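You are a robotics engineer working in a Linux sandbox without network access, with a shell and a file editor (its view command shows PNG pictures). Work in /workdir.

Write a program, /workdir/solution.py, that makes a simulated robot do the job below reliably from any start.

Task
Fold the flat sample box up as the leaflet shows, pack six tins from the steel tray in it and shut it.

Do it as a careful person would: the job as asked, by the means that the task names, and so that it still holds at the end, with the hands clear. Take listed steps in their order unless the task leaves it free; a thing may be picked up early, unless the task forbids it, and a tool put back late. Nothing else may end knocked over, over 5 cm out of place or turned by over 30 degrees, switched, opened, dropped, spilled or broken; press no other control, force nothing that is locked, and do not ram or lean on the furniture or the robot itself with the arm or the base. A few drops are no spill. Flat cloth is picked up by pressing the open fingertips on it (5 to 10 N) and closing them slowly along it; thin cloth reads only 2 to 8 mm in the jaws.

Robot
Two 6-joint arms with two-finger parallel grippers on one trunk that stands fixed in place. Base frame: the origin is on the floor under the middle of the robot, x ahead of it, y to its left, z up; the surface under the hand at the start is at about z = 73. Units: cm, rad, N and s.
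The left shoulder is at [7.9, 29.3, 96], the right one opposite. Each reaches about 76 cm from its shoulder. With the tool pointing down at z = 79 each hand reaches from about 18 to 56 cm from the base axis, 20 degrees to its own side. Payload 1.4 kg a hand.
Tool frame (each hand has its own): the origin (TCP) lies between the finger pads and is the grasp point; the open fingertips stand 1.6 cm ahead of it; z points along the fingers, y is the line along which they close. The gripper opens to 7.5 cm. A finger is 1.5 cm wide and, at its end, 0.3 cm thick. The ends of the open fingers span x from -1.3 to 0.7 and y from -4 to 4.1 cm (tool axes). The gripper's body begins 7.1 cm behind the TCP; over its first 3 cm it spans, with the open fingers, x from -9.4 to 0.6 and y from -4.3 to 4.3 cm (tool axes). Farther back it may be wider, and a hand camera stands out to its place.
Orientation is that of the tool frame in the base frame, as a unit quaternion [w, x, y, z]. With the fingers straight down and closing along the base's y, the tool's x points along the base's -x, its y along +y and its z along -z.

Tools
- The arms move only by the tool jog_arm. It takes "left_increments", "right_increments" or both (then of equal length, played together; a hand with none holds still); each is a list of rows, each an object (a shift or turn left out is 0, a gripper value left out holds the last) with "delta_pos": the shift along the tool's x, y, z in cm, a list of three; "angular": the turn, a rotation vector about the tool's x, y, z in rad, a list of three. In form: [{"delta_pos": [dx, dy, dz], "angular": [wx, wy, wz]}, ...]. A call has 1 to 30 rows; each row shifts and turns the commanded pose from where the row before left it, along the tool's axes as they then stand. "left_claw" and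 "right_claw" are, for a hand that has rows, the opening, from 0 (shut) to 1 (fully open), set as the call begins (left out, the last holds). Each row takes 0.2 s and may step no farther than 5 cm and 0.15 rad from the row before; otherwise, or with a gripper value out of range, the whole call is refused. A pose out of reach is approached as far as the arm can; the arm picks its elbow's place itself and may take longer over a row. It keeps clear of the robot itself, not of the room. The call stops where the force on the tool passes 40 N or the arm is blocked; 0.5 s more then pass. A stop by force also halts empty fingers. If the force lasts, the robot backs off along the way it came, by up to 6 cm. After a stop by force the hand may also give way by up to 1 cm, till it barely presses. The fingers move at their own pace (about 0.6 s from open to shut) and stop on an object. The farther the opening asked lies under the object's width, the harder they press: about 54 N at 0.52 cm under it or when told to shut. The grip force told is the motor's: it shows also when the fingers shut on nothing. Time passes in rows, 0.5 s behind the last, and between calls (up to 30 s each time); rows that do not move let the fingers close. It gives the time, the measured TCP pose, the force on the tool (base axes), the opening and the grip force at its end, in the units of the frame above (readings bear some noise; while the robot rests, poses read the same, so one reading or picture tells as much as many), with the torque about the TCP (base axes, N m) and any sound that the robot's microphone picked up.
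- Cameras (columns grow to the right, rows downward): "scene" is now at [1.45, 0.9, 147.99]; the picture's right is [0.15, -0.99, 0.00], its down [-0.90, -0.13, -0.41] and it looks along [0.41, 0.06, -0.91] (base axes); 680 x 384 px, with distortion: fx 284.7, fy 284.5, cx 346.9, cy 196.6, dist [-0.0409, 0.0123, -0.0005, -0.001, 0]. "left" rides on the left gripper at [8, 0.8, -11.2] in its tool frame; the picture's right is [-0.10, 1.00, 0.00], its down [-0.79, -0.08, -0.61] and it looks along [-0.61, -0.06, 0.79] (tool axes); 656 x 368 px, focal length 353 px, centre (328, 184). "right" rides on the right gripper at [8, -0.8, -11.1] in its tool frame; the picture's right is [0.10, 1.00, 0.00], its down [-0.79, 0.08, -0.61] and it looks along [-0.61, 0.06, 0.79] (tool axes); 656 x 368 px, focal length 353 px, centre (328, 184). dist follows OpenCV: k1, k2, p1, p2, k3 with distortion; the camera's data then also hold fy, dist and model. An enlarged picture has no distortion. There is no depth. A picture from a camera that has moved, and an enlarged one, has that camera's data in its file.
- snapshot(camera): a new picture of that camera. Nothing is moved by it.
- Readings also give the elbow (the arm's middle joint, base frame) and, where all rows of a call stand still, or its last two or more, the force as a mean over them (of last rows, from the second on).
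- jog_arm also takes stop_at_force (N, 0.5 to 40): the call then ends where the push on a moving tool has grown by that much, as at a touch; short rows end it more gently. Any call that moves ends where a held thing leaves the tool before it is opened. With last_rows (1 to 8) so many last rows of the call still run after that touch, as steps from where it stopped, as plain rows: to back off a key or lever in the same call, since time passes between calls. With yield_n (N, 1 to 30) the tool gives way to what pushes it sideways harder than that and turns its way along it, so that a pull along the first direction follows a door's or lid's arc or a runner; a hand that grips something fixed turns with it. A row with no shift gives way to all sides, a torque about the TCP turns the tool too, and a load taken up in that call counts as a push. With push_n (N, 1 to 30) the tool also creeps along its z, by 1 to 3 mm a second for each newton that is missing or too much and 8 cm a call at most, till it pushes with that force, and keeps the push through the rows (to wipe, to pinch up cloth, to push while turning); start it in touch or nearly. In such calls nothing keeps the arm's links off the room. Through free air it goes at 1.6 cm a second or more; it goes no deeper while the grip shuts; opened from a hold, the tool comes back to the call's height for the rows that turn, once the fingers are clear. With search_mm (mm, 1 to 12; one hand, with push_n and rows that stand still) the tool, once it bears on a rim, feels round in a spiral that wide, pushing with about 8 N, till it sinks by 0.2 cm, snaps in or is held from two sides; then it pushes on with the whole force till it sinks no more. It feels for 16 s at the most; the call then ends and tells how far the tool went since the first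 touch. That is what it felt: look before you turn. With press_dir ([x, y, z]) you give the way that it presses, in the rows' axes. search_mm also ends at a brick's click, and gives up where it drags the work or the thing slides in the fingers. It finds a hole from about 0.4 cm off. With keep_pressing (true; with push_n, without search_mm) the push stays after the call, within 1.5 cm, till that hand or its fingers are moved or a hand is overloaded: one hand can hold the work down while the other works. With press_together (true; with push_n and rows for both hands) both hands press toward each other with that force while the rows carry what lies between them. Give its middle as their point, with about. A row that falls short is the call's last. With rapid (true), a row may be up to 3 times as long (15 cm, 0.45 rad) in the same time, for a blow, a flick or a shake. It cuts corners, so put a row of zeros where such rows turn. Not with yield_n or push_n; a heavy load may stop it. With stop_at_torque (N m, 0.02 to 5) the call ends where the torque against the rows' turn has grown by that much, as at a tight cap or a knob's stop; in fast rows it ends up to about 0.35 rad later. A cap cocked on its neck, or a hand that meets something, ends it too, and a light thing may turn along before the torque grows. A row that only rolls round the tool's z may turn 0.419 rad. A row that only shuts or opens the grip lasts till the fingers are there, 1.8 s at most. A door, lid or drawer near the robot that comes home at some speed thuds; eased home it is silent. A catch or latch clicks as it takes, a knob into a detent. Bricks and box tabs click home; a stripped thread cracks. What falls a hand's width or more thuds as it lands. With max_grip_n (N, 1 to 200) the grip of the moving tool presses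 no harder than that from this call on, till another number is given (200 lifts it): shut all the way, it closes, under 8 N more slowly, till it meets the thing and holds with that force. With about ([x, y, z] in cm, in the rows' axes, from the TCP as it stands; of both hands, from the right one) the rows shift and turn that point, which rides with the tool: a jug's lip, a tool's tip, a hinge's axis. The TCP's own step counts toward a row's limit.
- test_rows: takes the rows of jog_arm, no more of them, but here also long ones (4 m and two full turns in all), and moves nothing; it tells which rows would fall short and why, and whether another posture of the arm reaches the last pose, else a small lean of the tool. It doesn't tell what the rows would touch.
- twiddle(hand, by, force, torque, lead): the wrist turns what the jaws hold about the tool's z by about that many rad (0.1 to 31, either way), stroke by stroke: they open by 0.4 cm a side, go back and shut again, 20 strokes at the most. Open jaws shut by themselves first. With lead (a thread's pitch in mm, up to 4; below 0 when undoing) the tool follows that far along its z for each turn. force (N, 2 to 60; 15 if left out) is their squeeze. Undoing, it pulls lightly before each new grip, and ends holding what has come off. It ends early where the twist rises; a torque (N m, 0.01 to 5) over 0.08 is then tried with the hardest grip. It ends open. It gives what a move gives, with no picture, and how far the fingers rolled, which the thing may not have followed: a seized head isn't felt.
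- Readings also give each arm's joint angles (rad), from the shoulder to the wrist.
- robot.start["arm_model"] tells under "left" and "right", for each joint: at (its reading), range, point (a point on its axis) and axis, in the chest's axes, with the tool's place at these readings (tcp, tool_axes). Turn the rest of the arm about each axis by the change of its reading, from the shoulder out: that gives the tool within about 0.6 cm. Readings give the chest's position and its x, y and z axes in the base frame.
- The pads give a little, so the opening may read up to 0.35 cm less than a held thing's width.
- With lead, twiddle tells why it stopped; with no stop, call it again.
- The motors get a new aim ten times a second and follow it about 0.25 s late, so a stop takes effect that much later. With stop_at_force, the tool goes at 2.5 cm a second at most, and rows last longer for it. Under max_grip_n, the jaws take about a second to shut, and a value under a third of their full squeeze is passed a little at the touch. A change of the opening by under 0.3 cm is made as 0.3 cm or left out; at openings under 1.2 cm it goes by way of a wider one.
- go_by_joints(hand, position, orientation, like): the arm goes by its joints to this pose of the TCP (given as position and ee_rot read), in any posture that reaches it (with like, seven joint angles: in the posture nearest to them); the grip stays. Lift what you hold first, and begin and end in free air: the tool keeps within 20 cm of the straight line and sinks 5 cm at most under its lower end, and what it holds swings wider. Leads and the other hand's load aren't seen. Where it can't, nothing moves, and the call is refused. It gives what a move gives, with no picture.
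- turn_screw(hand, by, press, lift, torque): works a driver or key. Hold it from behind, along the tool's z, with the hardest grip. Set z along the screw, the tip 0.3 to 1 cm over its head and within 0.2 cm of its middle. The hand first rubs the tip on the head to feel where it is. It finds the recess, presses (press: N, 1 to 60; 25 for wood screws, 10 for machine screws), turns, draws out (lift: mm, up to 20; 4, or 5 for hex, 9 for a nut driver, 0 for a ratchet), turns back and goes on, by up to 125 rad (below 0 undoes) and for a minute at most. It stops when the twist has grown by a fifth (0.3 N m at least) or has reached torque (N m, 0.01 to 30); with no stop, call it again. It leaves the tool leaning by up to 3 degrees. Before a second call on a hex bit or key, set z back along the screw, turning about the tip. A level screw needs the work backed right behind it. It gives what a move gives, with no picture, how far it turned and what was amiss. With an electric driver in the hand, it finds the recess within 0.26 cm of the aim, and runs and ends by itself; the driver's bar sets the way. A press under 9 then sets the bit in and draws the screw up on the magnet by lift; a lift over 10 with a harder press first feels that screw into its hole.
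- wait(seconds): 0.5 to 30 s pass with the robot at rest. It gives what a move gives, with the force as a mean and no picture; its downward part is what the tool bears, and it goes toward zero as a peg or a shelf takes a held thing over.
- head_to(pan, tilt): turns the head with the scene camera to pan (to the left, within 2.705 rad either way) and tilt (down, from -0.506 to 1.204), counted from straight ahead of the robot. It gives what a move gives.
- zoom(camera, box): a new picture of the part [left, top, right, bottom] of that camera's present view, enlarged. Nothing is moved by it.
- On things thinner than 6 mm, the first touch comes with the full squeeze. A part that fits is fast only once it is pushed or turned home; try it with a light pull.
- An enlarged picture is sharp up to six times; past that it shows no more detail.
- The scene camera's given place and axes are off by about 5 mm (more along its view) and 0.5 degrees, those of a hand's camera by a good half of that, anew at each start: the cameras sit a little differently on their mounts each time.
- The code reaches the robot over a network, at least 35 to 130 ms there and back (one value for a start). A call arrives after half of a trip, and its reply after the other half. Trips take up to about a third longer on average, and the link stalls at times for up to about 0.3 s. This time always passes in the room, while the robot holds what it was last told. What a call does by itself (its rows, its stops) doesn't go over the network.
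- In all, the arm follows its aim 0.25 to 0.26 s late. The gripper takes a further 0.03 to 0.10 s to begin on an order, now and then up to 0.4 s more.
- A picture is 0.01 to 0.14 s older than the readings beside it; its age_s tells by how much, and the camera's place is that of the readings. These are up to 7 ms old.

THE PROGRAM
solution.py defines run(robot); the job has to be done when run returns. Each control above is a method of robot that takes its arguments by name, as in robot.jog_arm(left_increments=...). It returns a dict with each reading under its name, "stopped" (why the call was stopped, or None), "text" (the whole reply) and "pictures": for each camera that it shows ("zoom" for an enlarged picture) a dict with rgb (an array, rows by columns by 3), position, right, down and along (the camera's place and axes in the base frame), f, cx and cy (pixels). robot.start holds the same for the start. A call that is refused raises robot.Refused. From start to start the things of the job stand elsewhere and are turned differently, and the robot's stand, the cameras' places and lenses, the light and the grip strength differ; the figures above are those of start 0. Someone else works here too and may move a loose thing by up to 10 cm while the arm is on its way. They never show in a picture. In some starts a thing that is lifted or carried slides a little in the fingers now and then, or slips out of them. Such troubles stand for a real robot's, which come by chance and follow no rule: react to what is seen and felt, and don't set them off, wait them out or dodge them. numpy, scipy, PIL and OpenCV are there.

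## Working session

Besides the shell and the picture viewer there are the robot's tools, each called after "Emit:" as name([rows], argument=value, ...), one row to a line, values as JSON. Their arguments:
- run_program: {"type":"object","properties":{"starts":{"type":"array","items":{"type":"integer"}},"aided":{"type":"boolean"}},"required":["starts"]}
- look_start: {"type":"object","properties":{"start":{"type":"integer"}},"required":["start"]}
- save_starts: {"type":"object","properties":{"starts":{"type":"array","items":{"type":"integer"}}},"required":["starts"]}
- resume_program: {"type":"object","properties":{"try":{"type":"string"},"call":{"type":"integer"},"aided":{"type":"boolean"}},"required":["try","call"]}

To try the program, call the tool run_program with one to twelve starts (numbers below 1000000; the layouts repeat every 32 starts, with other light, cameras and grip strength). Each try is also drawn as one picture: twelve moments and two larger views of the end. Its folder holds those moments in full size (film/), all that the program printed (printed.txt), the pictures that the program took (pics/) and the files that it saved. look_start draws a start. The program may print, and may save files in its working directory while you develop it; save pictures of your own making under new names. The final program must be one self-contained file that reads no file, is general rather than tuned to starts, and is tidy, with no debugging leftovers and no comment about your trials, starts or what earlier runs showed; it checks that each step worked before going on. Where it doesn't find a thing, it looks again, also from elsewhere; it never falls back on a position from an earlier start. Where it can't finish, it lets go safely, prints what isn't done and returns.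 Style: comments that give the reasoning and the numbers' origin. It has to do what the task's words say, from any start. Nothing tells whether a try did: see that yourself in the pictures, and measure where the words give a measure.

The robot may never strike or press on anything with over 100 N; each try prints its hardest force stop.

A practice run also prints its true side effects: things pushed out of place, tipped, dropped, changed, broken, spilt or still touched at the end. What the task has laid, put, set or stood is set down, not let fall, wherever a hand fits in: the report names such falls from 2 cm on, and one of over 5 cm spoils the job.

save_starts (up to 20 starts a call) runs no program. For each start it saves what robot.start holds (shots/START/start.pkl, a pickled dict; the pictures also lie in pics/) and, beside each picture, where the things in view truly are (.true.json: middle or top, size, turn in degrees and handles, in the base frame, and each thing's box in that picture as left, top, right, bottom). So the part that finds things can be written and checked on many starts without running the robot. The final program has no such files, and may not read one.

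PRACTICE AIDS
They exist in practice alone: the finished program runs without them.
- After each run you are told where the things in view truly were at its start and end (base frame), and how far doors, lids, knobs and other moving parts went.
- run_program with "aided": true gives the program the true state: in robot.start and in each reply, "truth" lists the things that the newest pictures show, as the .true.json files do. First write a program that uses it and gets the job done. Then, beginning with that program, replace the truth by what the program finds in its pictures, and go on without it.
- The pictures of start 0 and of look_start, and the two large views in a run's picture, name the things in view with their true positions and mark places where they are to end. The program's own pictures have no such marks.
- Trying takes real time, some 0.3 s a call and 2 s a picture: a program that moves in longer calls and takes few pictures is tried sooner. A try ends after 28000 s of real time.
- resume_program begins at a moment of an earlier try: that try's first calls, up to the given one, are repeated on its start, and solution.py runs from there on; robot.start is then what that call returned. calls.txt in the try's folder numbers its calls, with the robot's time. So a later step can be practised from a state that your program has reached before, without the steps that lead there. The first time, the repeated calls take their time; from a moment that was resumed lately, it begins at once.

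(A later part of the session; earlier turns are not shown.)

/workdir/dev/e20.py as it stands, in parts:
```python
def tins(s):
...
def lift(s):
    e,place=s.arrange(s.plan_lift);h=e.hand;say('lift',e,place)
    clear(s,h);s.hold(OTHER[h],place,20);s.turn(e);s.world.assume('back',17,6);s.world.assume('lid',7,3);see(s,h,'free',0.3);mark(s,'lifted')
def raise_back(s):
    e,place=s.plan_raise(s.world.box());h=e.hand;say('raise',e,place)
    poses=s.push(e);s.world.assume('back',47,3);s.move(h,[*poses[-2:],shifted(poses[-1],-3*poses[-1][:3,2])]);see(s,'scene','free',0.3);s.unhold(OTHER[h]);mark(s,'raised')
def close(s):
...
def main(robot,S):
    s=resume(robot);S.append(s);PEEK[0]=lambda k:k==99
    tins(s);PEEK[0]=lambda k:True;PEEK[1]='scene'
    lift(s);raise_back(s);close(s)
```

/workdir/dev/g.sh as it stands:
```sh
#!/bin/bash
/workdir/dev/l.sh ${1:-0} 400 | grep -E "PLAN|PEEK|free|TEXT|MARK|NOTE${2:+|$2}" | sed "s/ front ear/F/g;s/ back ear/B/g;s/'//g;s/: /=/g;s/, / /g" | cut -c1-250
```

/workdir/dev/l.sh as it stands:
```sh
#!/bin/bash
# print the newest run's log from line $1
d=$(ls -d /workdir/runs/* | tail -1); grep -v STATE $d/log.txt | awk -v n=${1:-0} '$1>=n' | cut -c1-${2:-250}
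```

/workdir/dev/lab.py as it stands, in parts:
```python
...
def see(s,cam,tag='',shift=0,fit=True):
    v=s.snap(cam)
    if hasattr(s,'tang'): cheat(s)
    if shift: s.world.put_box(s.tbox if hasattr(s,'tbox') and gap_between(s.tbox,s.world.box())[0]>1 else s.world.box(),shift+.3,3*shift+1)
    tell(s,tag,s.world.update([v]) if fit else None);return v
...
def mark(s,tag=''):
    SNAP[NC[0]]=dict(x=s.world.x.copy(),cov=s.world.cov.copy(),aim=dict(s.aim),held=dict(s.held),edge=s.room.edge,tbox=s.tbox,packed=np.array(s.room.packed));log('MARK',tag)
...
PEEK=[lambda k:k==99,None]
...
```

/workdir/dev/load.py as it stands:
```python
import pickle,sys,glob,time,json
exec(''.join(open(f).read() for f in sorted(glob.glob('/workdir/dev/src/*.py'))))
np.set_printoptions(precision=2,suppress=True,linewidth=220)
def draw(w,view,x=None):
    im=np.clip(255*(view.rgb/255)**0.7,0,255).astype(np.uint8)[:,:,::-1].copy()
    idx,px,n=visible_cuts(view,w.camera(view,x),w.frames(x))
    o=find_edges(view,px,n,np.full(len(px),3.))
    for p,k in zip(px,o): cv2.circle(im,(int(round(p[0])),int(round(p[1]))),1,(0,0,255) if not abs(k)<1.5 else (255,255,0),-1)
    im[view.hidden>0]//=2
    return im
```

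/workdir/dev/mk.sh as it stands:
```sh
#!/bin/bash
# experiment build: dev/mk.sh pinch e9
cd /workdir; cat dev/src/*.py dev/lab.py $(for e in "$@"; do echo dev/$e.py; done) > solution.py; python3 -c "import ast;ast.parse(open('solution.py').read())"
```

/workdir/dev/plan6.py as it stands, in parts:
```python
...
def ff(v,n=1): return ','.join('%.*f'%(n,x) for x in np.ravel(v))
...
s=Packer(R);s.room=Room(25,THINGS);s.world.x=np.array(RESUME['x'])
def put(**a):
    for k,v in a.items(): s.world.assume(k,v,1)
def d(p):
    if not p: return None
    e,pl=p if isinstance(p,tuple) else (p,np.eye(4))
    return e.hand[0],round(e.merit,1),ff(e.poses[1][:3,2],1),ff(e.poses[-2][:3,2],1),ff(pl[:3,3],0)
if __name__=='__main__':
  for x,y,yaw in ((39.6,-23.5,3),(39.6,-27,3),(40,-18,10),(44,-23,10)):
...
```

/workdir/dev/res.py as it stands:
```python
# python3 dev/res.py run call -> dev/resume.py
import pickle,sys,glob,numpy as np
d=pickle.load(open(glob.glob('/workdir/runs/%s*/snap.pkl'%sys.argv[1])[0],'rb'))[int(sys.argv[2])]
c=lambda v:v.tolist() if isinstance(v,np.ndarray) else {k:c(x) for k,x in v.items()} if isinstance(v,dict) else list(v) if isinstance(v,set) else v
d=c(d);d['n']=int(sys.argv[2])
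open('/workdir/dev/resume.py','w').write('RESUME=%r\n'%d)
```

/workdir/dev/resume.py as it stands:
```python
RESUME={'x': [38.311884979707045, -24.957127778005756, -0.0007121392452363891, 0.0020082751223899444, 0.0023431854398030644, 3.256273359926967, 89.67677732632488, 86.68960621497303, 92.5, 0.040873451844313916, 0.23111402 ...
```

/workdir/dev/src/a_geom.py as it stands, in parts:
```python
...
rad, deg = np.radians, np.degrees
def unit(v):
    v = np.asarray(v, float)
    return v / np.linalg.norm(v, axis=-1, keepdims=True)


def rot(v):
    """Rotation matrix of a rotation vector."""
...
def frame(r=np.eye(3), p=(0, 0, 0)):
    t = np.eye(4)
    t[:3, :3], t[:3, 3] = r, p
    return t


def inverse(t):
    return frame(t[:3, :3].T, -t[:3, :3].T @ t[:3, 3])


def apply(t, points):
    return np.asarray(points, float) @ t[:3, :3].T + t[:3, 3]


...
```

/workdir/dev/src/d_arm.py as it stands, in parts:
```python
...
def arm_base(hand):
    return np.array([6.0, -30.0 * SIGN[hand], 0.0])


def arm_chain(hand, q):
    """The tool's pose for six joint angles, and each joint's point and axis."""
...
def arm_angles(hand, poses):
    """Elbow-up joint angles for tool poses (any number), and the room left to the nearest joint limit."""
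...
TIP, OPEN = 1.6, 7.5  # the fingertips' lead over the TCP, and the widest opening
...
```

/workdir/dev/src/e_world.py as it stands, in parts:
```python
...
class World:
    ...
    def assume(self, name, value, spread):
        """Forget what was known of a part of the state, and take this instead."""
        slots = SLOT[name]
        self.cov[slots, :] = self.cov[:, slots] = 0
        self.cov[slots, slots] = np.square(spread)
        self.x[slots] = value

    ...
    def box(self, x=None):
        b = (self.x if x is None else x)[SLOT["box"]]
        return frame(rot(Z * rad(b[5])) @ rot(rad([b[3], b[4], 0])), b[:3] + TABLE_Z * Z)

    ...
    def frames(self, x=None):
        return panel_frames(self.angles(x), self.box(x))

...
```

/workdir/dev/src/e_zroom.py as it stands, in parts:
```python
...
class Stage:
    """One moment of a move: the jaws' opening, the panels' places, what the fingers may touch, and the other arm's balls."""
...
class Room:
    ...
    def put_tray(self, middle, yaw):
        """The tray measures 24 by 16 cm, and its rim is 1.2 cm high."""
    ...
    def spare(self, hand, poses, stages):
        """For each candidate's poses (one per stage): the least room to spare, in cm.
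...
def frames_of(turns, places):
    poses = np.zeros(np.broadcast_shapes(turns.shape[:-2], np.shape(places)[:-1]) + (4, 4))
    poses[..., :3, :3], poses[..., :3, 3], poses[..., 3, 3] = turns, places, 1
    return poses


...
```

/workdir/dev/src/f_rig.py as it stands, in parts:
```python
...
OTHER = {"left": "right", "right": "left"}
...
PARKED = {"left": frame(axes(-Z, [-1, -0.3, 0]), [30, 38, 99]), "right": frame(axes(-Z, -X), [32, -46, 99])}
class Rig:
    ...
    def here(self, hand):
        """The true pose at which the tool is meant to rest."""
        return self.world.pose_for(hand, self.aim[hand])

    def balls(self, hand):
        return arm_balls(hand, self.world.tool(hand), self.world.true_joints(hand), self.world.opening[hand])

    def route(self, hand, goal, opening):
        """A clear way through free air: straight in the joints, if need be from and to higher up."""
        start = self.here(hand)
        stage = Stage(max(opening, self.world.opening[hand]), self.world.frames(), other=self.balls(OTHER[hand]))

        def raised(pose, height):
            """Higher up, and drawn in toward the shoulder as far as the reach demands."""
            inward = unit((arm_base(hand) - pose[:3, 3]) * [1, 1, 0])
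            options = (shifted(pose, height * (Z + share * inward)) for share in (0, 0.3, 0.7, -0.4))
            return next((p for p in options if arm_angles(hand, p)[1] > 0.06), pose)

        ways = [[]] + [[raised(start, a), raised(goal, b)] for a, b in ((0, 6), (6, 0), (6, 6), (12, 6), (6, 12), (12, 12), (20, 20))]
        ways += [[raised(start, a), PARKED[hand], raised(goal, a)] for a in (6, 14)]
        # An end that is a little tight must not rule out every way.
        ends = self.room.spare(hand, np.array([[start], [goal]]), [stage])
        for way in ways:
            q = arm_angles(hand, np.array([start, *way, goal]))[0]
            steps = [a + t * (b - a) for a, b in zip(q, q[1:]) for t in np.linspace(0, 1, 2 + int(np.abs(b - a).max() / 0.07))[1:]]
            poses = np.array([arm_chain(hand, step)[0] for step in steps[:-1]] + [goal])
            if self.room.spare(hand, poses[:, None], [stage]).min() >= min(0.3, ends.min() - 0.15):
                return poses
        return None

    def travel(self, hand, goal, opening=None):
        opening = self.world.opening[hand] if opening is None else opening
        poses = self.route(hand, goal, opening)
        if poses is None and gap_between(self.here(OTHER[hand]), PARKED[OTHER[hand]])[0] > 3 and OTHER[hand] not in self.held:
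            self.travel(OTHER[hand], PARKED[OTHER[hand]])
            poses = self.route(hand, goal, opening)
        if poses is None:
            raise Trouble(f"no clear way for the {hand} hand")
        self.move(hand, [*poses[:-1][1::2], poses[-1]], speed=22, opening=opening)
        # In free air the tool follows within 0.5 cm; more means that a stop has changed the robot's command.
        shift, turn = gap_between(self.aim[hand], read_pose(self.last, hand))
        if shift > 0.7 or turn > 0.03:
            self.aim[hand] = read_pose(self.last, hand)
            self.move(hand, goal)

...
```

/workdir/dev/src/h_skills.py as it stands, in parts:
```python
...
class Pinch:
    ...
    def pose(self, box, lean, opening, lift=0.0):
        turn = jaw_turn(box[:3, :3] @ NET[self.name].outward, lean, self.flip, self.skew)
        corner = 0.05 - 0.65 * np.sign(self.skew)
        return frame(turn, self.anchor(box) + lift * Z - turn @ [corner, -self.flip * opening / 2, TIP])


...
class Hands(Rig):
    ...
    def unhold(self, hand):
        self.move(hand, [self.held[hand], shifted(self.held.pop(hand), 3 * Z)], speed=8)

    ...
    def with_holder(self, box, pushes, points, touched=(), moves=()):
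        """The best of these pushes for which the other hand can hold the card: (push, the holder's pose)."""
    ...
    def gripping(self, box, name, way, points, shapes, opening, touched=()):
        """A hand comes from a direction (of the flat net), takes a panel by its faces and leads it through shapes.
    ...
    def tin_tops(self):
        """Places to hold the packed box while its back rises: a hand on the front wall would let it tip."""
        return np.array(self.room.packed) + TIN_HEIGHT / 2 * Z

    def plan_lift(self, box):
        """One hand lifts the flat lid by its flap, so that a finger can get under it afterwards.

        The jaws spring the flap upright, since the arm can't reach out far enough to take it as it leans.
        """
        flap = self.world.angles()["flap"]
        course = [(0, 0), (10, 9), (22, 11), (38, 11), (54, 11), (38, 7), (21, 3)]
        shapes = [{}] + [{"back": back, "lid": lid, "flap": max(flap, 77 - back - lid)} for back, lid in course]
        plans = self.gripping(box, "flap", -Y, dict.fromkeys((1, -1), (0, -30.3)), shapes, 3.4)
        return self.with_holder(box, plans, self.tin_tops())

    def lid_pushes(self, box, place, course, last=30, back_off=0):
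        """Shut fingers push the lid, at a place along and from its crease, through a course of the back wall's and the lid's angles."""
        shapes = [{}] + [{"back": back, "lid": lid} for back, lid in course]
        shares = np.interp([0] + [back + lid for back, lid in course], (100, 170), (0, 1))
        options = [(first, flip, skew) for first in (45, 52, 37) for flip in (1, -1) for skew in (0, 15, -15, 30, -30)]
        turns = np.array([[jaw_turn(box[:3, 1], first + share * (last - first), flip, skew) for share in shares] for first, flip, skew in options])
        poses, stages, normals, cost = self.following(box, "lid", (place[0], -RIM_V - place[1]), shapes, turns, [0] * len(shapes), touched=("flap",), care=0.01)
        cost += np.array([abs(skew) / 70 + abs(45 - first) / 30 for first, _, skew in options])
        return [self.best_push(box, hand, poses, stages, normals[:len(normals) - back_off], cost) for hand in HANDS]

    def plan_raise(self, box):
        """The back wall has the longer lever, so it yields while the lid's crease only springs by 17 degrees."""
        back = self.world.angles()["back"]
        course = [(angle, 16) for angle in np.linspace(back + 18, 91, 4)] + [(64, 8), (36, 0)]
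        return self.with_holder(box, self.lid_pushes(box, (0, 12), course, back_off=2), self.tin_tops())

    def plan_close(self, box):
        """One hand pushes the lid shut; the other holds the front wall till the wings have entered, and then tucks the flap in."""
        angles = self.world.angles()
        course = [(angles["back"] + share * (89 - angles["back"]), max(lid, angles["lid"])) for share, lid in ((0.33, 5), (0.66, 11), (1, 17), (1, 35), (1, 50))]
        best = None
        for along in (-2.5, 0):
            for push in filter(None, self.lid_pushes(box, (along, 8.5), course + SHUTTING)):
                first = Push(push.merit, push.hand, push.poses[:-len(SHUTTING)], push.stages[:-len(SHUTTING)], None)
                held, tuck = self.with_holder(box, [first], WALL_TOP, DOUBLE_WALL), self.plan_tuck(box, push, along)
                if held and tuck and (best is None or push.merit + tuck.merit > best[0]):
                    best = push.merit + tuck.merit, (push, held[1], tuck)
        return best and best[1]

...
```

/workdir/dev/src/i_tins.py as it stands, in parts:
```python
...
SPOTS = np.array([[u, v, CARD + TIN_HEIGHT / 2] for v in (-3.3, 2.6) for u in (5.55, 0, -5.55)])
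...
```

Emit:
resume_program(try="051_start10", call=636, aided=true)

```text
start 10: the program ran to its end; ended at 1083 s after 170 calls; force stops 0; side effects: none; picture: runs/052_start10/film.png
truly, at the start (base frame, cm): flat sample box middle [38.3, -23.4, 73.1], turned -177.0 degrees; tin middle [41.4, 8.4, 74.5], turned 61.0 degrees; flat sample box inside top [38.3, -23.5, 73.3], turned -177.0 degrees; tin middle [51.5, 12.2, 74.5], turned 38.0 degrees; tin middle [37.7, 18.5, 74.5], turned 130.0 degrees; tin middle [48.3, 5.3, 74.5], turned 15.0 degrees; tin middle [44.6, 15.3, 74.5], turned 84.0 degrees; tin middle [34.5, 11.6, 74.5], turned 107.0 degrees; flat sample box front wall middle [37.8, -13.3, 73.1], turned to -0.0 degrees (shut 90.0, open 0.0); flat sample box wall top middle [37.7, -10.5, 73.1], turned to -0.0 degrees (shut 90.0, open 0.0); flat sample box inner wall middle [37.5, -7.7, 73.1], turned to -0.0 degrees (shut 90.0, open 0.0); flat sample box right front ear middle [25.7, -13.8, 73.1], turned to -0.0 degrees (shut 90.0, open 0.0); flat sample box right side middle [26.2, -24.0, 73.1], turned to 0.0 degrees (shut 90.0, open 0.0); flat sample box left front ear middle [49.9, -12.5, 73.1], turned to -0.0 degrees (shut 90.0, open 0.0); flat sample box left side middle [50.4, -22.8, 73.1], turned to 0.0 degrees (shut 90.0, open 0.0); flat sample box back wall middle [38.8, -33.5, 73.1], turned to -0.0 degrees (shut 90.0, open 0.0)
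truly, at the end (base frame, cm): flat sample box middle [39.1, -25.0, 73.1], turned -177.0 degrees; tin middle [44.0, -28.2, 74.4], turned 44.0 degrees; flat sample box inside top [39.1, -25.2, 73.3], turned -177.0 degrees; tin middle [38.0, -28.2, 74.4], turned -32.0 degrees; tin middle [33.2, -28.6, 74.4], turned 96.0 degrees; tin middle [43.6, -22.2, 74.4], turned 40.0 degrees; tin middle [39.0, -22.7, 74.4], turned 122.0 degrees; tin middle [32.9, -22.7, 74.4], turned 158.0 degrees; flat sample box wall top middle [38.8, -17.7, 78.1], turned to 86.5 degrees (shut 90.0, open 0.0); flat sample box front wall middle [38.7, -17.4, 75.6], turned to 89.4 degrees (shut 90.0, open 0.0); flat sample box inner wall middle [38.8, -18.1, 75.7], turned to 92.6 degrees (shut 90.0, open 0.0); flat sample box right side middle [29.5, -25.5, 75.6], turned to 89.0 degrees (shut 90.0, open 0.0); flat sample box right back ear middle [32.6, -32.8, 75.6], turned to 87.8 degrees (shut 90.0, open 0.0); flat sample box left side middle [48.8, -24.5, 75.6], turned to 89.0 degrees (shut 90.0, open 0.0); flat sample box back wall middle [39.6, -35.1, 73.6], turned to 11.6 degrees (shut 90.0, open 0.0); flat sample box left back ear middle [46.5, -32.2, 75.6], turned to 86.3 degrees (shut 90.0, open 0.0)
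truly, parts that move: flat sample box front wall turns from 90 (shut) to 0 (open) degrees: -0 at the start, -0 to 90.5 on the way, 89.4 at the end; flat sample box wall top turns from 90 (shut) to 0 (open) degrees: -0 at the start, -0 to 86.6 on the way, 86.5 at the end; flat sample box inner wall turns from 90 (shut) to 0 (open) degrees: -0 at the start, -0 to 92.6 on the way, 92.6 at the end; flat sample box right front ear turns from 90 (shut) to 0 (open) degrees: -0 at the start, -0 to 89.6 on the way, 89.6 at the end; flat sample box right side turns from 90 (shut) to 0 (open) degrees: 0 at the start, 0 to 89.1 on the way, 89 at the end; flat sample box left front ear turns from 90 (shut) to 0 (open) degrees: -0 at the start, -0 to 89.8 on the way, 89.6 at the end; flat sample box left side turns from 90 (shut) to 0 (open) degrees: 0 at the start, 0 to 89.1 on the way, 89 at the end; flat sample box back wall turns from 90 (shut) to 0 (open) degrees: -0 at the start, -0.2 to 51.6 on the way, 11.6 at the end
```

```bash
cd /workdir; dev/g.sh 636 | cut -c1-200 | tail -50
```

```text
639 LOOK free True 117/127 box 38.5,-25.0,-0.0,0.0,0.0,3.2 true 39.1,-25.2,3.0 {front=(90 None) rim=(87 None) inner=(92 None) flap=(48 48.1) far=(89 None) farF=(90 None) farB=(89 88.8) far wing=(94 94
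718 LOOK free True 73/77 box 38.6,-24.6,0.0,0.0,0.0,3.4 true 39.1,-25.0,3.0 {front=(90 89.4) rim=(87 86.6) inner=(92 92.6) flap=(48 None) far=(89 89.0) farF=(90 None) farB=(82 None) far wing=(94 None)
718 NOTE all [5.1,-3.4 -1.4,-3.3 -6.2,-3.3 4.8,2.4 -0.1,2.7 -6.1,2.7]
718 MARK packed
718 PLAN lift right -0.1 0.00,0.22,-0.97 -1.00,-0.00,-0.00 0.00,0.22,-0.97 hold 0.2,3.1,4.2 0.22,-0.45,-0.87
731 PEEK 39.1,-25.0,3.0 {flap=76.1 inner=92.6 rim=86.5 front=89.4 far=89.0 near=89.0 near wing=92.8}
733 PEEK 39.1,-25.0,3.0 {flap=48.3 inner=92.6 rim=86.5 front=89.4 lid=13.3 far=88.9 near=89.0 back=51.6}
737 LOOK free True 66/71 box 38.1,-25.0,-0.0,0.0,-0.0,3.3 true 39.1,-25.0,3.0 {front=(90 89.4) rim=(87 86.5) inner=(92 92.6) back=(14 None) lid=(4 None) flap=(48 48.3) far=(89 89.0) farF=(90 89.6) far
737 MARK lifted
737 PLAN raise right -0.6 0.26,0.58,-0.77 -0.97,0.16,-0.21 0.26,0.58,-0.77 hold 0.2,3.1,4.2 0.22,-0.45,-0.87
742 PEEK 39.1,-25.0,3.0 {inner=92.6 rim=86.5 front=89.4 farF=89.6 flap=44.8 lid=-2.9 far=89.0 near=89.0}
744 PEEK 39.1,-25.0,3.0 {inner=92.6 rim=86.5 front=89.4 farF=89.6 far=89.0 near=89.0 farB=86.3 nearB=87.8}
746 PEEK 39.1,-25.0,3.0 {inner=92.6 rim=86.5 front=89.4 farF=89.6 far=89.0 near=89.0 farB=86.3 nearB=87.8}
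748 PEEK 39.1,-25.0,3.0 {inner=92.6 rim=86.5 front=89.4 farF=89.6 far=89.0 near=89.0 farB=86.3 nearB=87.8}
750 LOOK free False 22/94 box 38.5,-24.8,0.0,0.0,0.0,2.9 true 39.1,-25.0,3.0 {front=(90 89.4) rim=(87 86.5) inner=(92 92.6) back=(47 None) lid=(-3 -2.9) flap=(45 44.8) far=(89 89.0) farF=(90 89.6) far
751 MARK raised
751 PLAN close right -0.2 0.26,0.68,-0.68 -0.97,0.18,-0.18 0.26,0.48,-0.84 hold 0.1,8.2,6.7 -0.03,-0.67,-0.74
751 PLAN tuck left 0.1 0.26,-0.17,-0.95 -0.97,-0.04,-0.25 0.26,-0.17,-0.95 hold 0.1,8.2,6.7 -0.03,-0.67,-0.74
762 PEEK 39.1,-25.0,3.0 {rim=86.5 front=89.4 inner=92.6 near wing=92.7 lid=-2.7 nearB=87.8 back=11.6 near=89.0}
764 PEEK 39.1,-25.0,3.0 {rim=86.5 front=89.4 inner=92.6 nearB=87.8 near=89.0 far=89.0 back=11.6 near wing=92.7}
766 PEEK 39.1,-25.0,3.0 {rim=86.5 front=89.4 inner=92.6 nearB=87.8 near=89.0 far=89.0 back=11.6 farB=86.3}
768 PEEK 39.1,-25.0,3.0 {rim=86.5 front=89.4 inner=92.6 nearB=87.8 near=89.0 far=89.0 back=11.6 farB=86.3}
770 PEEK 39.1,-25.0,3.0 {rim=86.5 front=89.4 inner=92.6 nearB=87.8 near=89.0 far=89.0 back=11.6 farB=86.3}
772 PEEK 39.1,-25.0,3.0 {rim=86.5 front=89.4 inner=92.6 nearB=87.8 near=89.0 back=11.6 farB=86.3 far=89.0}
774 PEEK 39.1,-25.0,3.0 {rim=86.5 front=89.4 inner=92.6 near=89.0 nearB=87.8 back=11.6 farB=86.3 far=89.0}
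776 MARK before tuck
779 PEEK 39.1,-25.0,3.0 {rim=86.5 front=89.4 inner=92.6 near=89.0 nearB=87.8 back=11.6 farB=86.3 far=89.0}
781 PEEK 39.1,-25.0,3.0 {rim=86.5 front=89.4 inner=92.6 near=89.0 nearB=87.8 back=11.6 farB=86.3 far=89.0}
783 PEEK 39.1,-25.0,3.0 {rim=86.5 inner=92.6 front=89.4 near=89.0 nearB=87.8 back=11.6 farB=86.3 far=89.0}
785 PEEK 39.1,-25.0,3.0 {rim=86.5 inner=92.6 front=89.4 near=89.0 nearB=87.8 back=11.6 farB=86.3 far=89.0}
788 PEEK 39.1,-25.0,3.0 {rim=86.5 inner=92.6 front=89.4 near=89.0 nearB=87.8 back=11.6 farB=86.3 far=89.0}
790 PEEK 39.1,-25.0,3.0 {rim=86.5 inner=92.6 front=89.4 near=89.0 nearB=87.8 back=11.6 farB=86.3 far=89.0}
792 PEEK 39.1,-25.0,3.0 {rim=86.5 inner=92.6 front=89.4 near=89.0 nearB=87.8 back=11.6 farB=86.3 far=89.0}
794 PEEK 39.1,-25.0,3.0 {rim=86.5 inner=92.6 front=89.4 near=89.0 nearB=87.8 back=11.6 farB=86.3 far=89.0}
797 PEEK 39.1,-25.0,3.0 {rim=86.5 front=89.4 inner=92.6 near=89.0 nearB=87.8 back=11.6 farB=86.3 far=89.0}
799 PEEK 39.1,-25.0,3.0 {rim=86.5 front=89.4 inner=92.6 near=89.0 nearB=87.8 back=11.6 farB=86.3 far=89.0}
801 PEEK 39.1,-25.0,3.0 {rim=86.5 near=89.0 front=89.4 inner=92.6 nearB=87.8 back=11.6 farB=86.3 far=89.0}
801 MARK down
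803 PEEK 39.1,-25.0,3.0 {rim=86.5 front=89.4 inner=92.6 near=89.0 nearB=87.8 back=11.6 farB=86.3 far=89.0}
805 PEEK 39.1,-25.0,3.0 {rim=86.5 front=89.4 inner=92.6 near=89.0 nearB=87.8 far=89.0 back=11.6 farB=86.3}
```

```bash
cd /workdir; dev/l.sh 728 170 | grep -v "PEEK\|LOOK" | head -16; ls runs/052_start10/pics | sed -n '20,32p' | tr '\n' ' '
```

```text
729 r tip -0.5,-28.8,1.2 z -0.01,0.22,-0.97 e -0.4,-0.0,-0.0 F 3,-4,-0 M 0.01,-0.02,0.04 w 3.36 0
730 r tip -0.3,-27.5,2.0 z -0.00,0.22,-0.97 e -0.3,-0.2,0.1 F 8,-6,-0 M 0.14,0.42,0.15 w 0.22 50
732 r tip -0.3,-16.2,18.7 z -0.00,-0.40,-0.92 e -0.2,-0.3,-0.1 F 6,-2,0 M 0.05,-0.00,0.04 w 0.26 29
734 r tip -0.4,-25.8,9.6 z -0.01,0.22,-0.97 e -0.4,-0.0,0.1 F -8,5,0 M -0.02,-0.15,-0.03 w 0.22 29
735 r tip -0.4,-25.8,9.6 z -0.01,0.22,-0.98 e -0.4,-0.1,0.2 F 0,1,0 M 0.01,0.04,-0.01 w 2.05 0
736 r tip -0.2,-26.9,13.6 z -0.00,0.23,-0.97 e -0.2,-0.2,0.0 F 0,1,1 M -0.05,0.01,-0.02 w 2.02 0
737 MARK lifted
737 PLAN raise right -0.6 0.26,0.58,-0.77 -0.97,0.16,-0.21 0.26,0.58,-0.77 hold 0.2,3.1,4.2 0.22,-0.45,-0.87
738 r tip -1.2,-28.1,7.2 z 0.25,0.58,-0.78 e -0.2,-0.2,0.1 F -6,7,1 M -0.05,0.01,0.05 w 0.0 24
740 r tip -0.3,-26.1,2.8 z 0.25,0.58,-0.77 e -0.3,-0.2,0.3 F -0,-0,3 M -0.02,0.04,0.07 w 0.0 24
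741 r tip 0.1,-20.4,10.6 z 0.25,0.58,-0.77 e -0.2,-0.1,-0.2 F 1,-1,-2 M -0.04,-0.05,0.03 w 0.0 24
743 r tip -0.3,-15.6,15.2 z 0.26,0.58,-0.77 e -0.3,-0.2,-0.0 F -0,1,-1 M -0.06,0.04,-0.02 w 0.0 24
745 r tip -0.1,-10.2,16.7 z 0.26,0.58,-0.77 e -0.4,-0.1,-0.1 F 3,-4,-0 M -0.04,0.00,0.05 w 0.0 25
747 r tip 0.1,-4.3,16.8 z 0.26,0.58,-0.77 e -0.3,-0.0,-0.0 F 4,-2,-1 M 0.05,0.04,0.07 w 0.0 25
749 r tip -0.9,-23.9,11.3 z 0.26,0.58,-0.77 e -0.1,0.1,0.1 F -4,7,1 M -0.00,-0.05,-0.05 w 0.0 24
751 l tip 0.6,2.6,4.9 z 0.22,-0.45,-0.87 e -0.1,0.0,-0.3 F 3,-5,-2 M -0.10,0.04,-0.03 w 0.0 37
759_right.png 766_right.json 766_right.png 773_right.json 773_right.png 779_right.json 779_right.png 785_right.json 785_right.png 788_left.json 788_left.png 795_right.json 795_right.png 
```

```bash
cd /workdir; python3 - <<'EOF'
p='dev/src/h_skills.py';t=open(p).read()
a=t.index('    def plan_lift(self, box):');b=t.index('    def lid_pushes(')
t=t[:a]+'''    def plan_lift(self, box):
        """One hand takes the lid by its flap and raises the back wall by it.

        The flap is sprung to stay about upright, since the arm can't follow it as it leans.
        """
        course = [(0, 0, 77), (10, 9, 58), (25, 11, 48), (45, 11, 42), (65, 11, 33), (80, 11, 27), (91, 11, 22), (66, 5, 36), (40, -1, 48)]
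        shapes = [{}] + [dict(zip(("back", "lid", "flap"), step)) for step in course]
        plans = self.gripping(box, "flap", -Y, dict.fromkeys((1, -1), (0, -30.3)), shapes, 3.4)
        return self.with_holder(box, plans, self.tin_tops())

'''+t[b:]
open(p,'w').write(t)
EOF
cat > dev/plan10.py <<'EOF'
exec(open('dev/plan6.py').read().split("if __name__")[0])
s.room.packed=list(SPOTS);s.room.things.pop('tray');s.room.put_tray([43,11.9],rad(-25))
for x,y,yaw in ((39.1,-25,3),(39.6,-22.5,5),(39.6,-20,5),(41,-22,15),(43,-23,10)):
    B=frame(rot(Z*rad(yaw)),[x,y,73]);print(x,y,yaw)
    t=time.time();put(back=0,lid=0,flap=49);print(' lift',d(s.plan_lift(B)),round(time.time()-t,1))
    for back,lid in((36,-2),(42,0),(46,20)):
        t=time.time();put(back=back,lid=lid,flap=49);p=s.plan_close(B);print(' close',back,p and (d(p[:2]),d(p[2])),round(time.time()-t,1))
EOF
python3 dev/plan10.py | sed 's/np.float64//g'
```

```text
39.1 -25 3
 lift ('r', (-0.2), '-0.0,0.2,-1.0', '-0.0,0.1,-1.0', '-1,3,4') 0.2
 close 36 (('r', (-0.9), '0.5,0.7,-0.5', '0.5,0.4,-0.8', '0,8,7'), ('l', (-0.1), '0.0,-0.3,-1.0', '0.0,-0.3,-1.0', '0,0,0')) 0.8
 close 42 (('r', (-0.4), '0.5,0.7,-0.5', '0.5,0.4,-0.8', '0,8,7'), ('l', (-0.1), '0.0,-0.3,-1.0', '0.0,-0.3,-1.0', '0,0,0')) 0.7
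 close 46 (('r', (0.3), '0.5,0.6,-0.6', '0.5,0.4,-0.8', '0,8,7'), ('l', (-0.1), '0.0,-0.3,-1.0', '0.0,-0.3,-1.0', '0,0,0')) 0.7
39.6 -22.5 5
 lift ('r', (-0.2), '0.0,0.2,-1.0', '-0.0,0.1,-1.0', '-1,3,4') 0.2
 close 36 (('r', (-0.9), '0.5,0.7,-0.5', '0.5,0.4,-0.8', '-0,8,7'), ('l', (0.1), '-0.0,-0.3,-1.0', '-0.0,-0.3,-1.0', '0,0,0')) 0.9
 close 42 (('r', (-0.0), '0.3,0.7,-0.7', '0.3,0.5,-0.8', '-0,8,7'), ('l', (0.1), '-0.0,-0.3,-1.0', '-0.0,-0.3,-1.0', '0,0,0')) 0.9
 close 46 (('r', (0.6), '0.3,0.7,-0.7', '0.3,0.5,-0.8', '-0,8,7'), ('l', (0.1), '-0.0,-0.3,-1.0', '-0.0,-0.3,-1.0', '0,0,0')) 0.9
39.6 -20 5
 lift ('r', (-0.6), '0.2,0.2,-1.0', '0.2,0.1,-1.0', '-1,3,4') 0.1
 close 36 (('r', (-0.9), '0.5,0.7,-0.5', '0.5,0.4,-0.8', '-0,8,7'), ('l', (0.3), '0.0,-0.2,-1.0', '0.0,-0.2,-1.0', '0,0,0')) 0.8
 close 42 (('r', (-0.0), '0.3,0.7,-0.7', '0.3,0.5,-0.8', '-0,8,7'), ('l', (0.3), '0.0,-0.2,-1.0', '0.0,-0.2,-1.0', '0,0,0')) 1.0
 close 46 (('r', (0.6), '0.3,0.7,-0.7', '0.3,0.5,-0.8', '-0,8,7'), ('l', (0.3), '0.0,-0.2,-1.0', '0.0,-0.2,-1.0', '0,0,0')) 0.9
41 -22 15
 lift ('r', (-0.7), '0.2,0.2,-1.0', '0.2,0.1,-1.0', '-1,3,4') 0.1
 close 36 None 0.1
 close 42 (('r', (-0.6), '0.5,0.6,-0.6', '0.5,0.4,-0.8', '-0,8,7'), ('l', (0.1), '0.0,-0.3,-1.0', '0.0,-0.3,-1.0', '0,0,0')) 0.9
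 close 46 (('r', (0.3), '0.5,0.6,-0.6', '0.5,0.4,-0.8', '-0,8,7'), ('l', (0.1), '0.0,-0.3,-1.0', '0.0,-0.3,-1.0', '0,0,0')) 1.0
43 -23 10
 lift ('r', (-0.7), '0.2,0.2,-1.0', '0.2,0.1,-1.0', '-1,3,4') 0.1
 close 36 (('r', (-0.9), '0.5,0.7,-0.5', '0.5,0.4,-0.8', '-0,8,7'), ('l', (-0.1), '0.0,-0.3,-1.0', '0.0,-0.3,-1.0', '0,0,0')) 0.4
 close 42 (('r', (-0.4), '0.5,0.7,-0.5', '0.5,0.4,-0.8', '-0,8,7'), ('l', (-0.1), '0.0,-0.3,-1.0', '0.0,-0.3,-1.0', '0,0,0')) 0.8
 close 46 (('r', (0.3), '0.5,0.6,-0.6', '0.5,0.4,-0.8', '-0,8,7'), ('l', (-0.1), '0.0,-0.3,-1.0', '0.0,-0.3,-1.0', '0,0,0')) 0.7
```

```bash
cd /workdir; python3 - <<'EOF'
p='dev/src/h_skills.py';t=open(p).read()
a=t.index('    def plan_raise(self, box):');b=t.index('    def plan_close(')
open('dev/old_wings.txt','a').write(t[a:b])
t=t[:a]+t[b:]
open(p,'w').write(t)
p='dev/e20.py';t=open(p).read()
t=t.replace("s.world.assume('back',17,6);s.world.assume('lid',7,3);see(s,h,'free',0.3);mark(s,'lifted')","s.world.assume('back',38,4);s.world.assume('lid',-1,2);s.unhold(OTHER[h]);see(s,'scene','free',0.3);mark(s,'lifted')")
t=t.replace("tins(s);PEEK[0]","PEEK[0]").replace("lift(s);raise_back(s);close(s)","lift(s);close(s)")
open(p,'w').write(t)
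EOF
python3 dev/res.py 052 718; dev/mk.sh resume e10 e17 e20
```

```text
(no output)
```

Emit:
resume_program(try="052_start10", call=718, aided=true)

```text
start 10: the program crashed; ended at 1044 s after 27 calls; force stops 0; side effects: sample box roll is still touched; picture: runs/053_start10/film.png
truly, at the start (base frame, cm): flat sample box middle [38.3, -23.4, 73.1], turned -177.0 degrees; tin middle [41.4, 8.4, 74.5], turned 61.0 degrees; flat sample box inside top [38.3, -23.5, 73.3], turned -177.0 degrees; tin middle [51.5, 12.2, 74.5], turned 38.0 degrees; tin middle [37.7, 18.5, 74.5], turned 130.0 degrees; tin middle [48.3, 5.3, 74.5], turned 15.0 degrees; tin middle [44.6, 15.3, 74.5], turned 84.0 degrees; tin middle [34.5, 11.6, 74.5], turned 107.0 degrees; flat sample box front wall middle [37.8, -13.3, 73.1], turned to -0.0 degrees (shut 90.0, open 0.0); flat sample box wall top middle [37.7, -10.5, 73.1], turned to -0.0 degrees (shut 90.0, open 0.0); flat sample box inner wall middle [37.5, -7.7, 73.1], turned to -0.0 degrees (shut 90.0, open 0.0); flat sample box right front ear middle [25.7, -13.8, 73.1], turned to -0.0 degrees (shut 90.0, open 0.0); flat sample box right side middle [26.2, -24.0, 73.1], turned to 0.0 degrees (shut 90.0, open 0.0); flat sample box left front ear middle [49.9, -12.5, 73.1], turned to -0.0 degrees (shut 90.0, open 0.0); flat sample box left side middle [50.4, -22.8, 73.1], turned to 0.0 degrees (shut 90.0, open 0.0); flat sample box back wall middle [38.8, -33.5, 73.1], turned to -0.0 degrees (shut 90.0, open 0.0)
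truly, at the end (base frame, cm): flat sample box middle [39.1, -25.0, 73.1], turned -177.0 degrees; tin middle [44.0, -28.1, 74.4], turned 44.0 degrees; flat sample box inside top [39.1, -25.2, 73.3], turned -177.0 degrees; tin middle [38.0, -28.2, 74.4], turned -32.0 degrees; tin middle [33.2, -28.5, 74.4], turned 96.0 degrees; tin middle [43.8, -22.2, 74.4], turned 41.0 degrees; tin middle [39.1, -22.5, 74.4], turned 122.0 degrees; tin middle [33.0, -22.7, 74.4], turned 158.0 degrees; flat sample box wall top middle [38.8, -17.7, 78.1], turned to 86.5 degrees (shut 90.0, open 0.0); flat sample box front wall middle [38.7, -17.3, 75.6], turned to 89.6 degrees (shut 90.0, open 0.0); flat sample box inner wall middle [38.8, -18.0, 75.7], turned to 92.6 degrees (shut 90.0, open 0.0); flat sample box lid flap middle [40.4, -48.5, 86.3], turned to 46.7 degrees (shut 90.0, open 0.0); flat sample box left front ear middle [45.5, -17.3, 75.6], turned to 89.7 degrees (shut 90.0, open 0.0); flat sample box left side middle [48.8, -24.5, 75.6], turned to 89.0 degrees (shut 90.0, open 0.0); flat sample box right side middle [29.5, -25.5, 75.6], turned to 89.0 degrees (shut 90.0, open 0.0); flat sample box lid middle [40.1, -42.5, 80.2], turned to 0.3 degrees (shut 90.0, open 0.0)
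truly, parts that move: flat sample box front wall turns from 90 (shut) to 0 (open) degrees: -0 at the start, -0 to 89.9 on the way, 89.6 at the end; flat sample box wall top turns from 90 (shut) to 0 (open) degrees: -0 at the start, -0 to 86.6 on the way, 86.5 at the end; flat sample box inner wall turns from 90 (shut) to 0 (open) degrees: -0 at the start, -0 to 92.6 on the way, 92.6 at the end; flat sample box right front ear turns from 90 (shut) to 0 (open) degrees: -0 at the start, -0 to 89.6 on the way, 89.6 at the end; flat sample box right side turns from 90 (shut) to 0 (open) degrees: 0 at the start, 0 to 89 on the way, 89 at the end; flat sample box left front ear turns from 90 (shut) to 0 (open) degrees: -0 at the start, -0 to 89.7 on the way, 89.7 at the end; flat sample box left side turns from 90 (shut) to 0 (open) degrees: 0 at the start, 0 to 89 on the way, 89 at the end; flat sample box back wall turns from 90 (shut) to 0 (open) degrees: -0 at the start, -0 to 90.5 on the way, 35.3 at the end
Traceback (most recent call last):
  File "solution.py", line 1755, in run
    try: main(robot,S)
         ~~~~^^^^^^^^^
  File "solution.py", line 1857, in main
    lift(s);close(s)
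            ~~~~~^^^
  File "solution.py", line 1838, in close
    poses=s.push(e,n)
  File "solution.py", line 1493, in push
    self.travel(hand, self.world.box() @ push.poses[0], push.stages[0].opening)
    ~~~~~~~~~~~^^^^^^^^^^^^^^^^^^^^^^^^^^^^^^^^^^^^^^^^^^^^^^^^^^^^^^^^^^^^^^^^
  File "solution.py", line 1019, in travel
    raise Trouble(f"no clear way for the {hand} hand")
<run_path>.Trouble: no clear way for the right hand
```

```bash
cd /workdir; dev/l.sh 718 200 | sed "s/ front ear/F/g;s/ back ear/B/g;s/'//g;s/: /=/g;s/, / /g" | tail -22
```

```text
726 l tip -0.8,2.3,1.7 z 0.28,-0.60,-0.75 e 3.4,-5.3,5.9 F -1,2,20 M -0.12,-0.21,0.14 w 0.0 37
727 r tip -0.2,-31.7,4.4 z -0.00,0.22,-0.97 e -0.2,-0.1,0.2 F -8,7,0 M -0.09,0.04,-0.04 w 3.36 0
728 LOOK check True 40/44 box 38.0,-25.0,-0.0,0.0,0.0,2.7 true 39.1,-25.0,3.0 {front=(90 89.4) rim=(87 86.6) inner=(92 92.6) flap=(48 48.1) far=(89 89.0) farF=(90,
729 r tip -0.5,-28.8,1.2 z -0.01,0.22,-0.97 e -0.4,-0.0,-0.0 F 5,-5,-2 M 0.04,0.04,0.04 w 3.36 0
730 r tip -0.4,-27.5,2.0 z -0.01,0.23,-0.97 e -0.4,-0.2,0.1 F 7,-7,0 M 0.15,0.51,0.12 w 0.22 55
731 PEEK 39.1,-25.0,3.0 {flap=76.3 inner=92.6 rim=86.5 front=89.4 near=89.0 far=89.0 near wing=92.8}
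732 r tip -0.4,-3.9,20.7 z -0.00,-0.56,-0.83 e -0.5,-0.3,0.2 F -4,-4,-2 M 0.02,0.24,-0.10 w 0.22 29
733 PEEK 39.1,-25.0,3.0 {flap=23.4 inner=92.6 rim=86.5 front=89.4 near=89.0 lid=10.4 back=90.5 far=88.9}
734 r tip -0.4,-22.6,14.3 z -0.00,0.05,-1.00 e -0.4,0.1,0.2 F -4,3,0 M 0.00,0.25,0.02 w 0.26 29
735 r tip -0.4,-22.6,14.4 z -0.00,0.04,-1.00 e -0.4,0.0,0.2 F 0,1,0 M -0.00,-0.01,-0.01 w 2.05 0
736 r tip -0.2,-23.1,18.4 z 0.00,0.05,-1.00 e -0.2,-0.2,0.1 F -4,2,-2 M -0.06,-0.03,-0.04 w 2.02 0
737 l tip 0.2,2.4,5.0 z 0.30,-0.60,-0.74 e 0.0,0.0,-0.1 F 1,-0,-3 M -0.01,-0.04,-0.04 w 0.0 37
738 LOOK free True 83/101 box 38.7,-24.8,-0.0,0.0,0.0,2.5 true 39.1,-25.0,3.0 {front=(90 89.4) rim=(87 86.5) inner=(92 92.6) back=(37 None) flap=(47 46.7) far=(89 89.0) 
738 MARK lifted
738 PLAN close right -0.9 0.50,0.68,-0.53 -0.87,0.39,-0.31 0.50,0.43,-0.75 hold 0.1,8.2,6.7 -0.03,-0.67,-0.74
738 PLAN tuck left -0.3 0.26,-0.17,-0.95 -0.97,-0.04,-0.25 0.26,-0.17,-0.95 hold 0.1,8.2,6.7 -0.03,-0.67,-0.74
740 l tip 0.1,7.2,8.4 z -0.03,-0.67,-0.75 e 0.0,-0.0,-0.0 F 2,-3,-0 M 0.04,0.03,0.02 w 0.0 37
741 LOOK check True 70/75 box 38.8,-24.8,-0.0,0.0,0.0,3.0 true 39.1,-25.0,3.0 {front=(90 89.4) rim=(87 86.5) inner=(92 92.6) back=(36 None) flap=(47 46.7) far=(89 89.0) 
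742 l tip -0.1,7.1,6.1 z -0.03,-0.67,-0.74 e -0.0,0.0,0.1 F 1,-0,2 M 0.07,-0.01,-0.01 w 0.0 37
743 l tip -0.0,7.0,5.3 z -0.03,-0.67,-0.74 e -0.0,-0.0,0.2 F -1,-0,3 M 0.09,0.02,0.00 w 0.0 37
744 l tip -0.2,6.9,5.2 z -0.05,-0.69,-0.73 e -0.3,-0.2,0.7 F -4,5,7 M 0.10,0.02,0.00 w 0.0 38
745 l tip -0.3,7.3,4.7 z -0.04,-0.67,-0.75 e 0.1,-3.0,3.7 F 2,-1,17 M -0.03,0.02,-0.05 w 0.0 38
```

```bash
cd /workdir; python3 - <<'EOF'
p='dev/src/f_rig.py';t=open(p).read()
a=t.index('    def route(self, hand, goal, opening):');b=t.index('    def travel(')
t=t[:a]+'''    def route(self, hand, goal, opening):
        """The shortest clear way through free air: straight in the joints, by way of a place near each end."""
        start = self.here(hand)
        stage = Stage(max(opening, self.world.opening[hand]), self.world.frames(), other=self.balls(OTHER[hand]))
        # An end that is a little tight must not rule out every way.
        need = min(0.3, self.room.spare(hand, np.array([[start], [goal]]), [stage]).min() - 0.15)

        def line(a, b):
            return np.array([arm_chain(hand, a + t * (b - a))[0] for t in np.linspace(0, 1, 2 + int(np.abs(b - a).max() / 0.07))[1:]])

        def clear(a, b):
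            return self.room.spare(hand, line(a, b)[:, None], [stage]).min() >= need

        def around(pose):
            """Joint angles for the pose, and for places higher up, drawn back and aside that can be reached from it."""
            inward = unit((arm_base(hand) - pose[:3, 3]) * [1, 1, 0])
            shifts = [height * (Z + share * inward) for height in (0, 6, 12, 20) for share in (0, 0.6)]
            shifts += [height * Z + way for height in (0, 5) for way in (-5 * pose[:3, 2], -10 * pose[:3, 2], 7 * X, -7 * X, 7 * Y, -7 * Y)]
            q, room = arm_angles(hand, frames_of(pose[:3, :3], pose[:3, 3] + np.array(shifts[1:])))
            return [q[0]] + [via for via in q[1:][room[1:] > 0.06] if clear(q[0], via)]

        def ways():
            yield arm_angles(hand, np.array([start, goal]))[0]
            firsts, lasts = around(start), around(goal)
            for middle in ([], [arm_angles(hand, PARKED[hand])[0]]):
                found = [np.array([firsts[0], a, *middle, b, lasts[0]]) for a in firsts for b in lasts]
                yield from sorted(found, key=lambda q: np.linalg.norm(np.diff(q, axis=0), axis=1).sum())[::1 + len(found) // 150]

        for q in ways():
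            legs = [(a, b) for a, b in zip(q, q[1:]) if np.any(a != b)]
            if all(clear(a, b) for a, b in sorted(legs, key=lambda leg: -np.abs(leg[0] - leg[1]).max())):
                return np.concatenate([line(a, b) for a, b in legs] + [[goal]])[[*range(sum(len(line(a, b)) for a, b in legs) - 1), -1]]
        return None

'''+t[b:]
t=t.replace('''                return np.concatenate([line(a, b) for a, b in legs] + [[goal]])[[*range(sum(len(line(a, b)) for a, b in legs) - 1), -1]]
''','''                return [pose for a, b in legs for pose in line(a, b)][:-1] + [goal]
''')
open(p,'w').write(t)
EOF
python3 dev/res.py 053 738
cat > dev/t.py <<'EOF'
exec(open('dev/plan6.py').read().split("if __name__")[0])
s.room.packed=list(np.array(RESUME['packed']));s.room.things.pop('tray');s.room.put_tray([43,11.9],rad(-25))
s.aim={h:np.array(T) for h,T in RESUME['aim'].items()}
B=s.world.box();e,place,tuck=s.plan_close(B)
s.world.joints['left']=arm_angles('left',B@place)[0];s.world.opening={'left':0,'right':2}
t=time.time();r=s.route('right',B@e.poses[0],0);print(time.time()-t)
for T in r: print(ff(apply(inverse(B)@T,TIP*Z)),end=' | ')
EOF
python3 dev/t.py
```

```text
0.05840277671813965
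-0.6,-24.4,18.4 | -0.5,-25.8,18.4 | -0.6,-27.2,18.4 | -0.7,-28.6,18.4 | -1.0,-29.9,18.3 | -1.4,-29.5,17.1 | -1.8,-28.9,16.0 | -2.1,-28.4,14.9 | -2.5,-27.8,14.0 | -2.8,-27.2,13.2 | -3.1,-26.7,12.4 | -3.4,-26.1,11.8 | -3.6,-25.6,11.3 | -3.8,-25.1,10.8 | -3.9,-24.6,10.5 | -4.1,-24.2,10.2 | -4.2,-23.8,10.0 | -4.3,-23.5,9.9 | 
```

```bash
cd /workdir; sed -i 's/lift(s);close(s)/close(s)/' dev/e20.py; dev/mk.sh resume e10 e17 e20
```

```text
(no output)
```

Emit:
resume_program(try="053_start10", call=738, aided=true)

```text
start 10: the program ran to its end; ended at 1082 s after 57 calls; force stops 0; side effects: none; picture: runs/054_start10/film.png
truly, at the start (base frame, cm): flat sample box middle [38.3, -23.4, 73.1], turned -177.0 degrees; tin middle [41.4, 8.4, 74.5], turned 61.0 degrees; flat sample box inside top [38.3, -23.5, 73.3], turned -177.0 degrees; tin middle [51.5, 12.2, 74.5], turned 38.0 degrees; tin middle [37.7, 18.5, 74.5], turned 130.0 degrees; tin middle [48.3, 5.3, 74.5], turned 15.0 degrees; tin middle [44.6, 15.3, 74.5], turned 84.0 degrees; tin middle [34.5, 11.6, 74.5], turned 107.0 degrees; flat sample box front wall middle [37.8, -13.3, 73.1], turned to -0.0 degrees (shut 90.0, open 0.0); flat sample box wall top middle [37.7, -10.5, 73.1], turned to -0.0 degrees (shut 90.0, open 0.0); flat sample box inner wall middle [37.5, -7.7, 73.1], turned to -0.0 degrees (shut 90.0, open 0.0); flat sample box right front ear middle [25.7, -13.8, 73.1], turned to -0.0 degrees (shut 90.0, open 0.0); flat sample box right side middle [26.2, -24.0, 73.1], turned to 0.0 degrees (shut 90.0, open 0.0); flat sample box left front ear middle [49.9, -12.5, 73.1], turned to -0.0 degrees (shut 90.0, open 0.0); flat sample box left side middle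 [50.4, -22.8, 73.1], turned to 0.0 degrees (shut 90.0, open 0.0); flat sample box back wall middle [38.8, -33.5, 73.1], turned to -0.0 degrees (shut 90.0, open 0.0)
truly, at the end (base frame, cm): flat sample box wall top middle [38.8, -17.4, 78.1], turned to 86.5 degrees (shut 90.0, open 0.0); flat sample box front wall middle [38.8, -17.1, 75.6], turned to 89.4 degrees (shut 90.0, open 0.0); flat sample box lid flap middle [38.9, -18.2, 75.9], turned to 86.9 degrees (shut 90.0, open 0.0); flat sample box inner wall middle [38.8, -17.8, 75.7], turned to 92.6 degrees (shut 90.0, open 0.0); flat sample box lid middle [39.0, -25.4, 78.0], turned to 92.8 degrees (shut 90.0, open 0.0); flat sample box right lid wing middle [29.9, -25.4, 76.1], turned to 92.6 degrees (shut 90.0, open 0.0); flat sample box right side middle [29.3, -25.0, 75.6], turned to 89.3 degrees (shut 90.0, open 0.0); flat sample box back wall middle [39.2, -32.5, 75.6], turned to 87.8 degrees (shut 90.0, open 0.0); flat sample box left side middle [48.7, -24.5, 75.6], turned to 89.3 degrees (shut 90.0, open 0.0); steel tray middle [43.1, 11.9, 73.6], turned 65.0 degrees; sample box leaflet middle [74.6, -16.2, 86.3], turned -93.0 degrees
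truly, parts that move: flat sample box front wall turns from 90 (shut) to 0 (open) degrees: -0 at the start, -0 to 89.6 on the way, 89.4 at the end; flat sample box wall top turns from 90 (shut) to 0 (open) degrees: -0 at the start, -0 to 86.6 on the way, 86.5 at the end; flat sample box inner wall turns from 90 (shut) to 0 (open) degrees: -0 at the start, -0 to 92.6 on the way, 92.6 at the end; flat sample box right front ear turns from 90 (shut) to 0 (open) degrees: -0 at the start, -0 to 89.8 on the way, 89.6 at the end; flat sample box right side turns from 90 (shut) to 0 (open) degrees: 0 at the start, 0 to 89.3 on the way, 89.3 at the end; flat sample box left front ear turns from 90 (shut) to 0 (open) degrees: -0 at the start, -0 to -0 on the way, -0 at the end; flat sample box left side turns from 90 (shut) to 0 (open) degrees: 0 at the start, 0 to 89.3 on the way, 89.3 at the end; flat sample box back wall turns from 90 (shut) to 0 (open) degrees: -0 at the start, -0 to 90.5 on the way, 87.8 at the end
```

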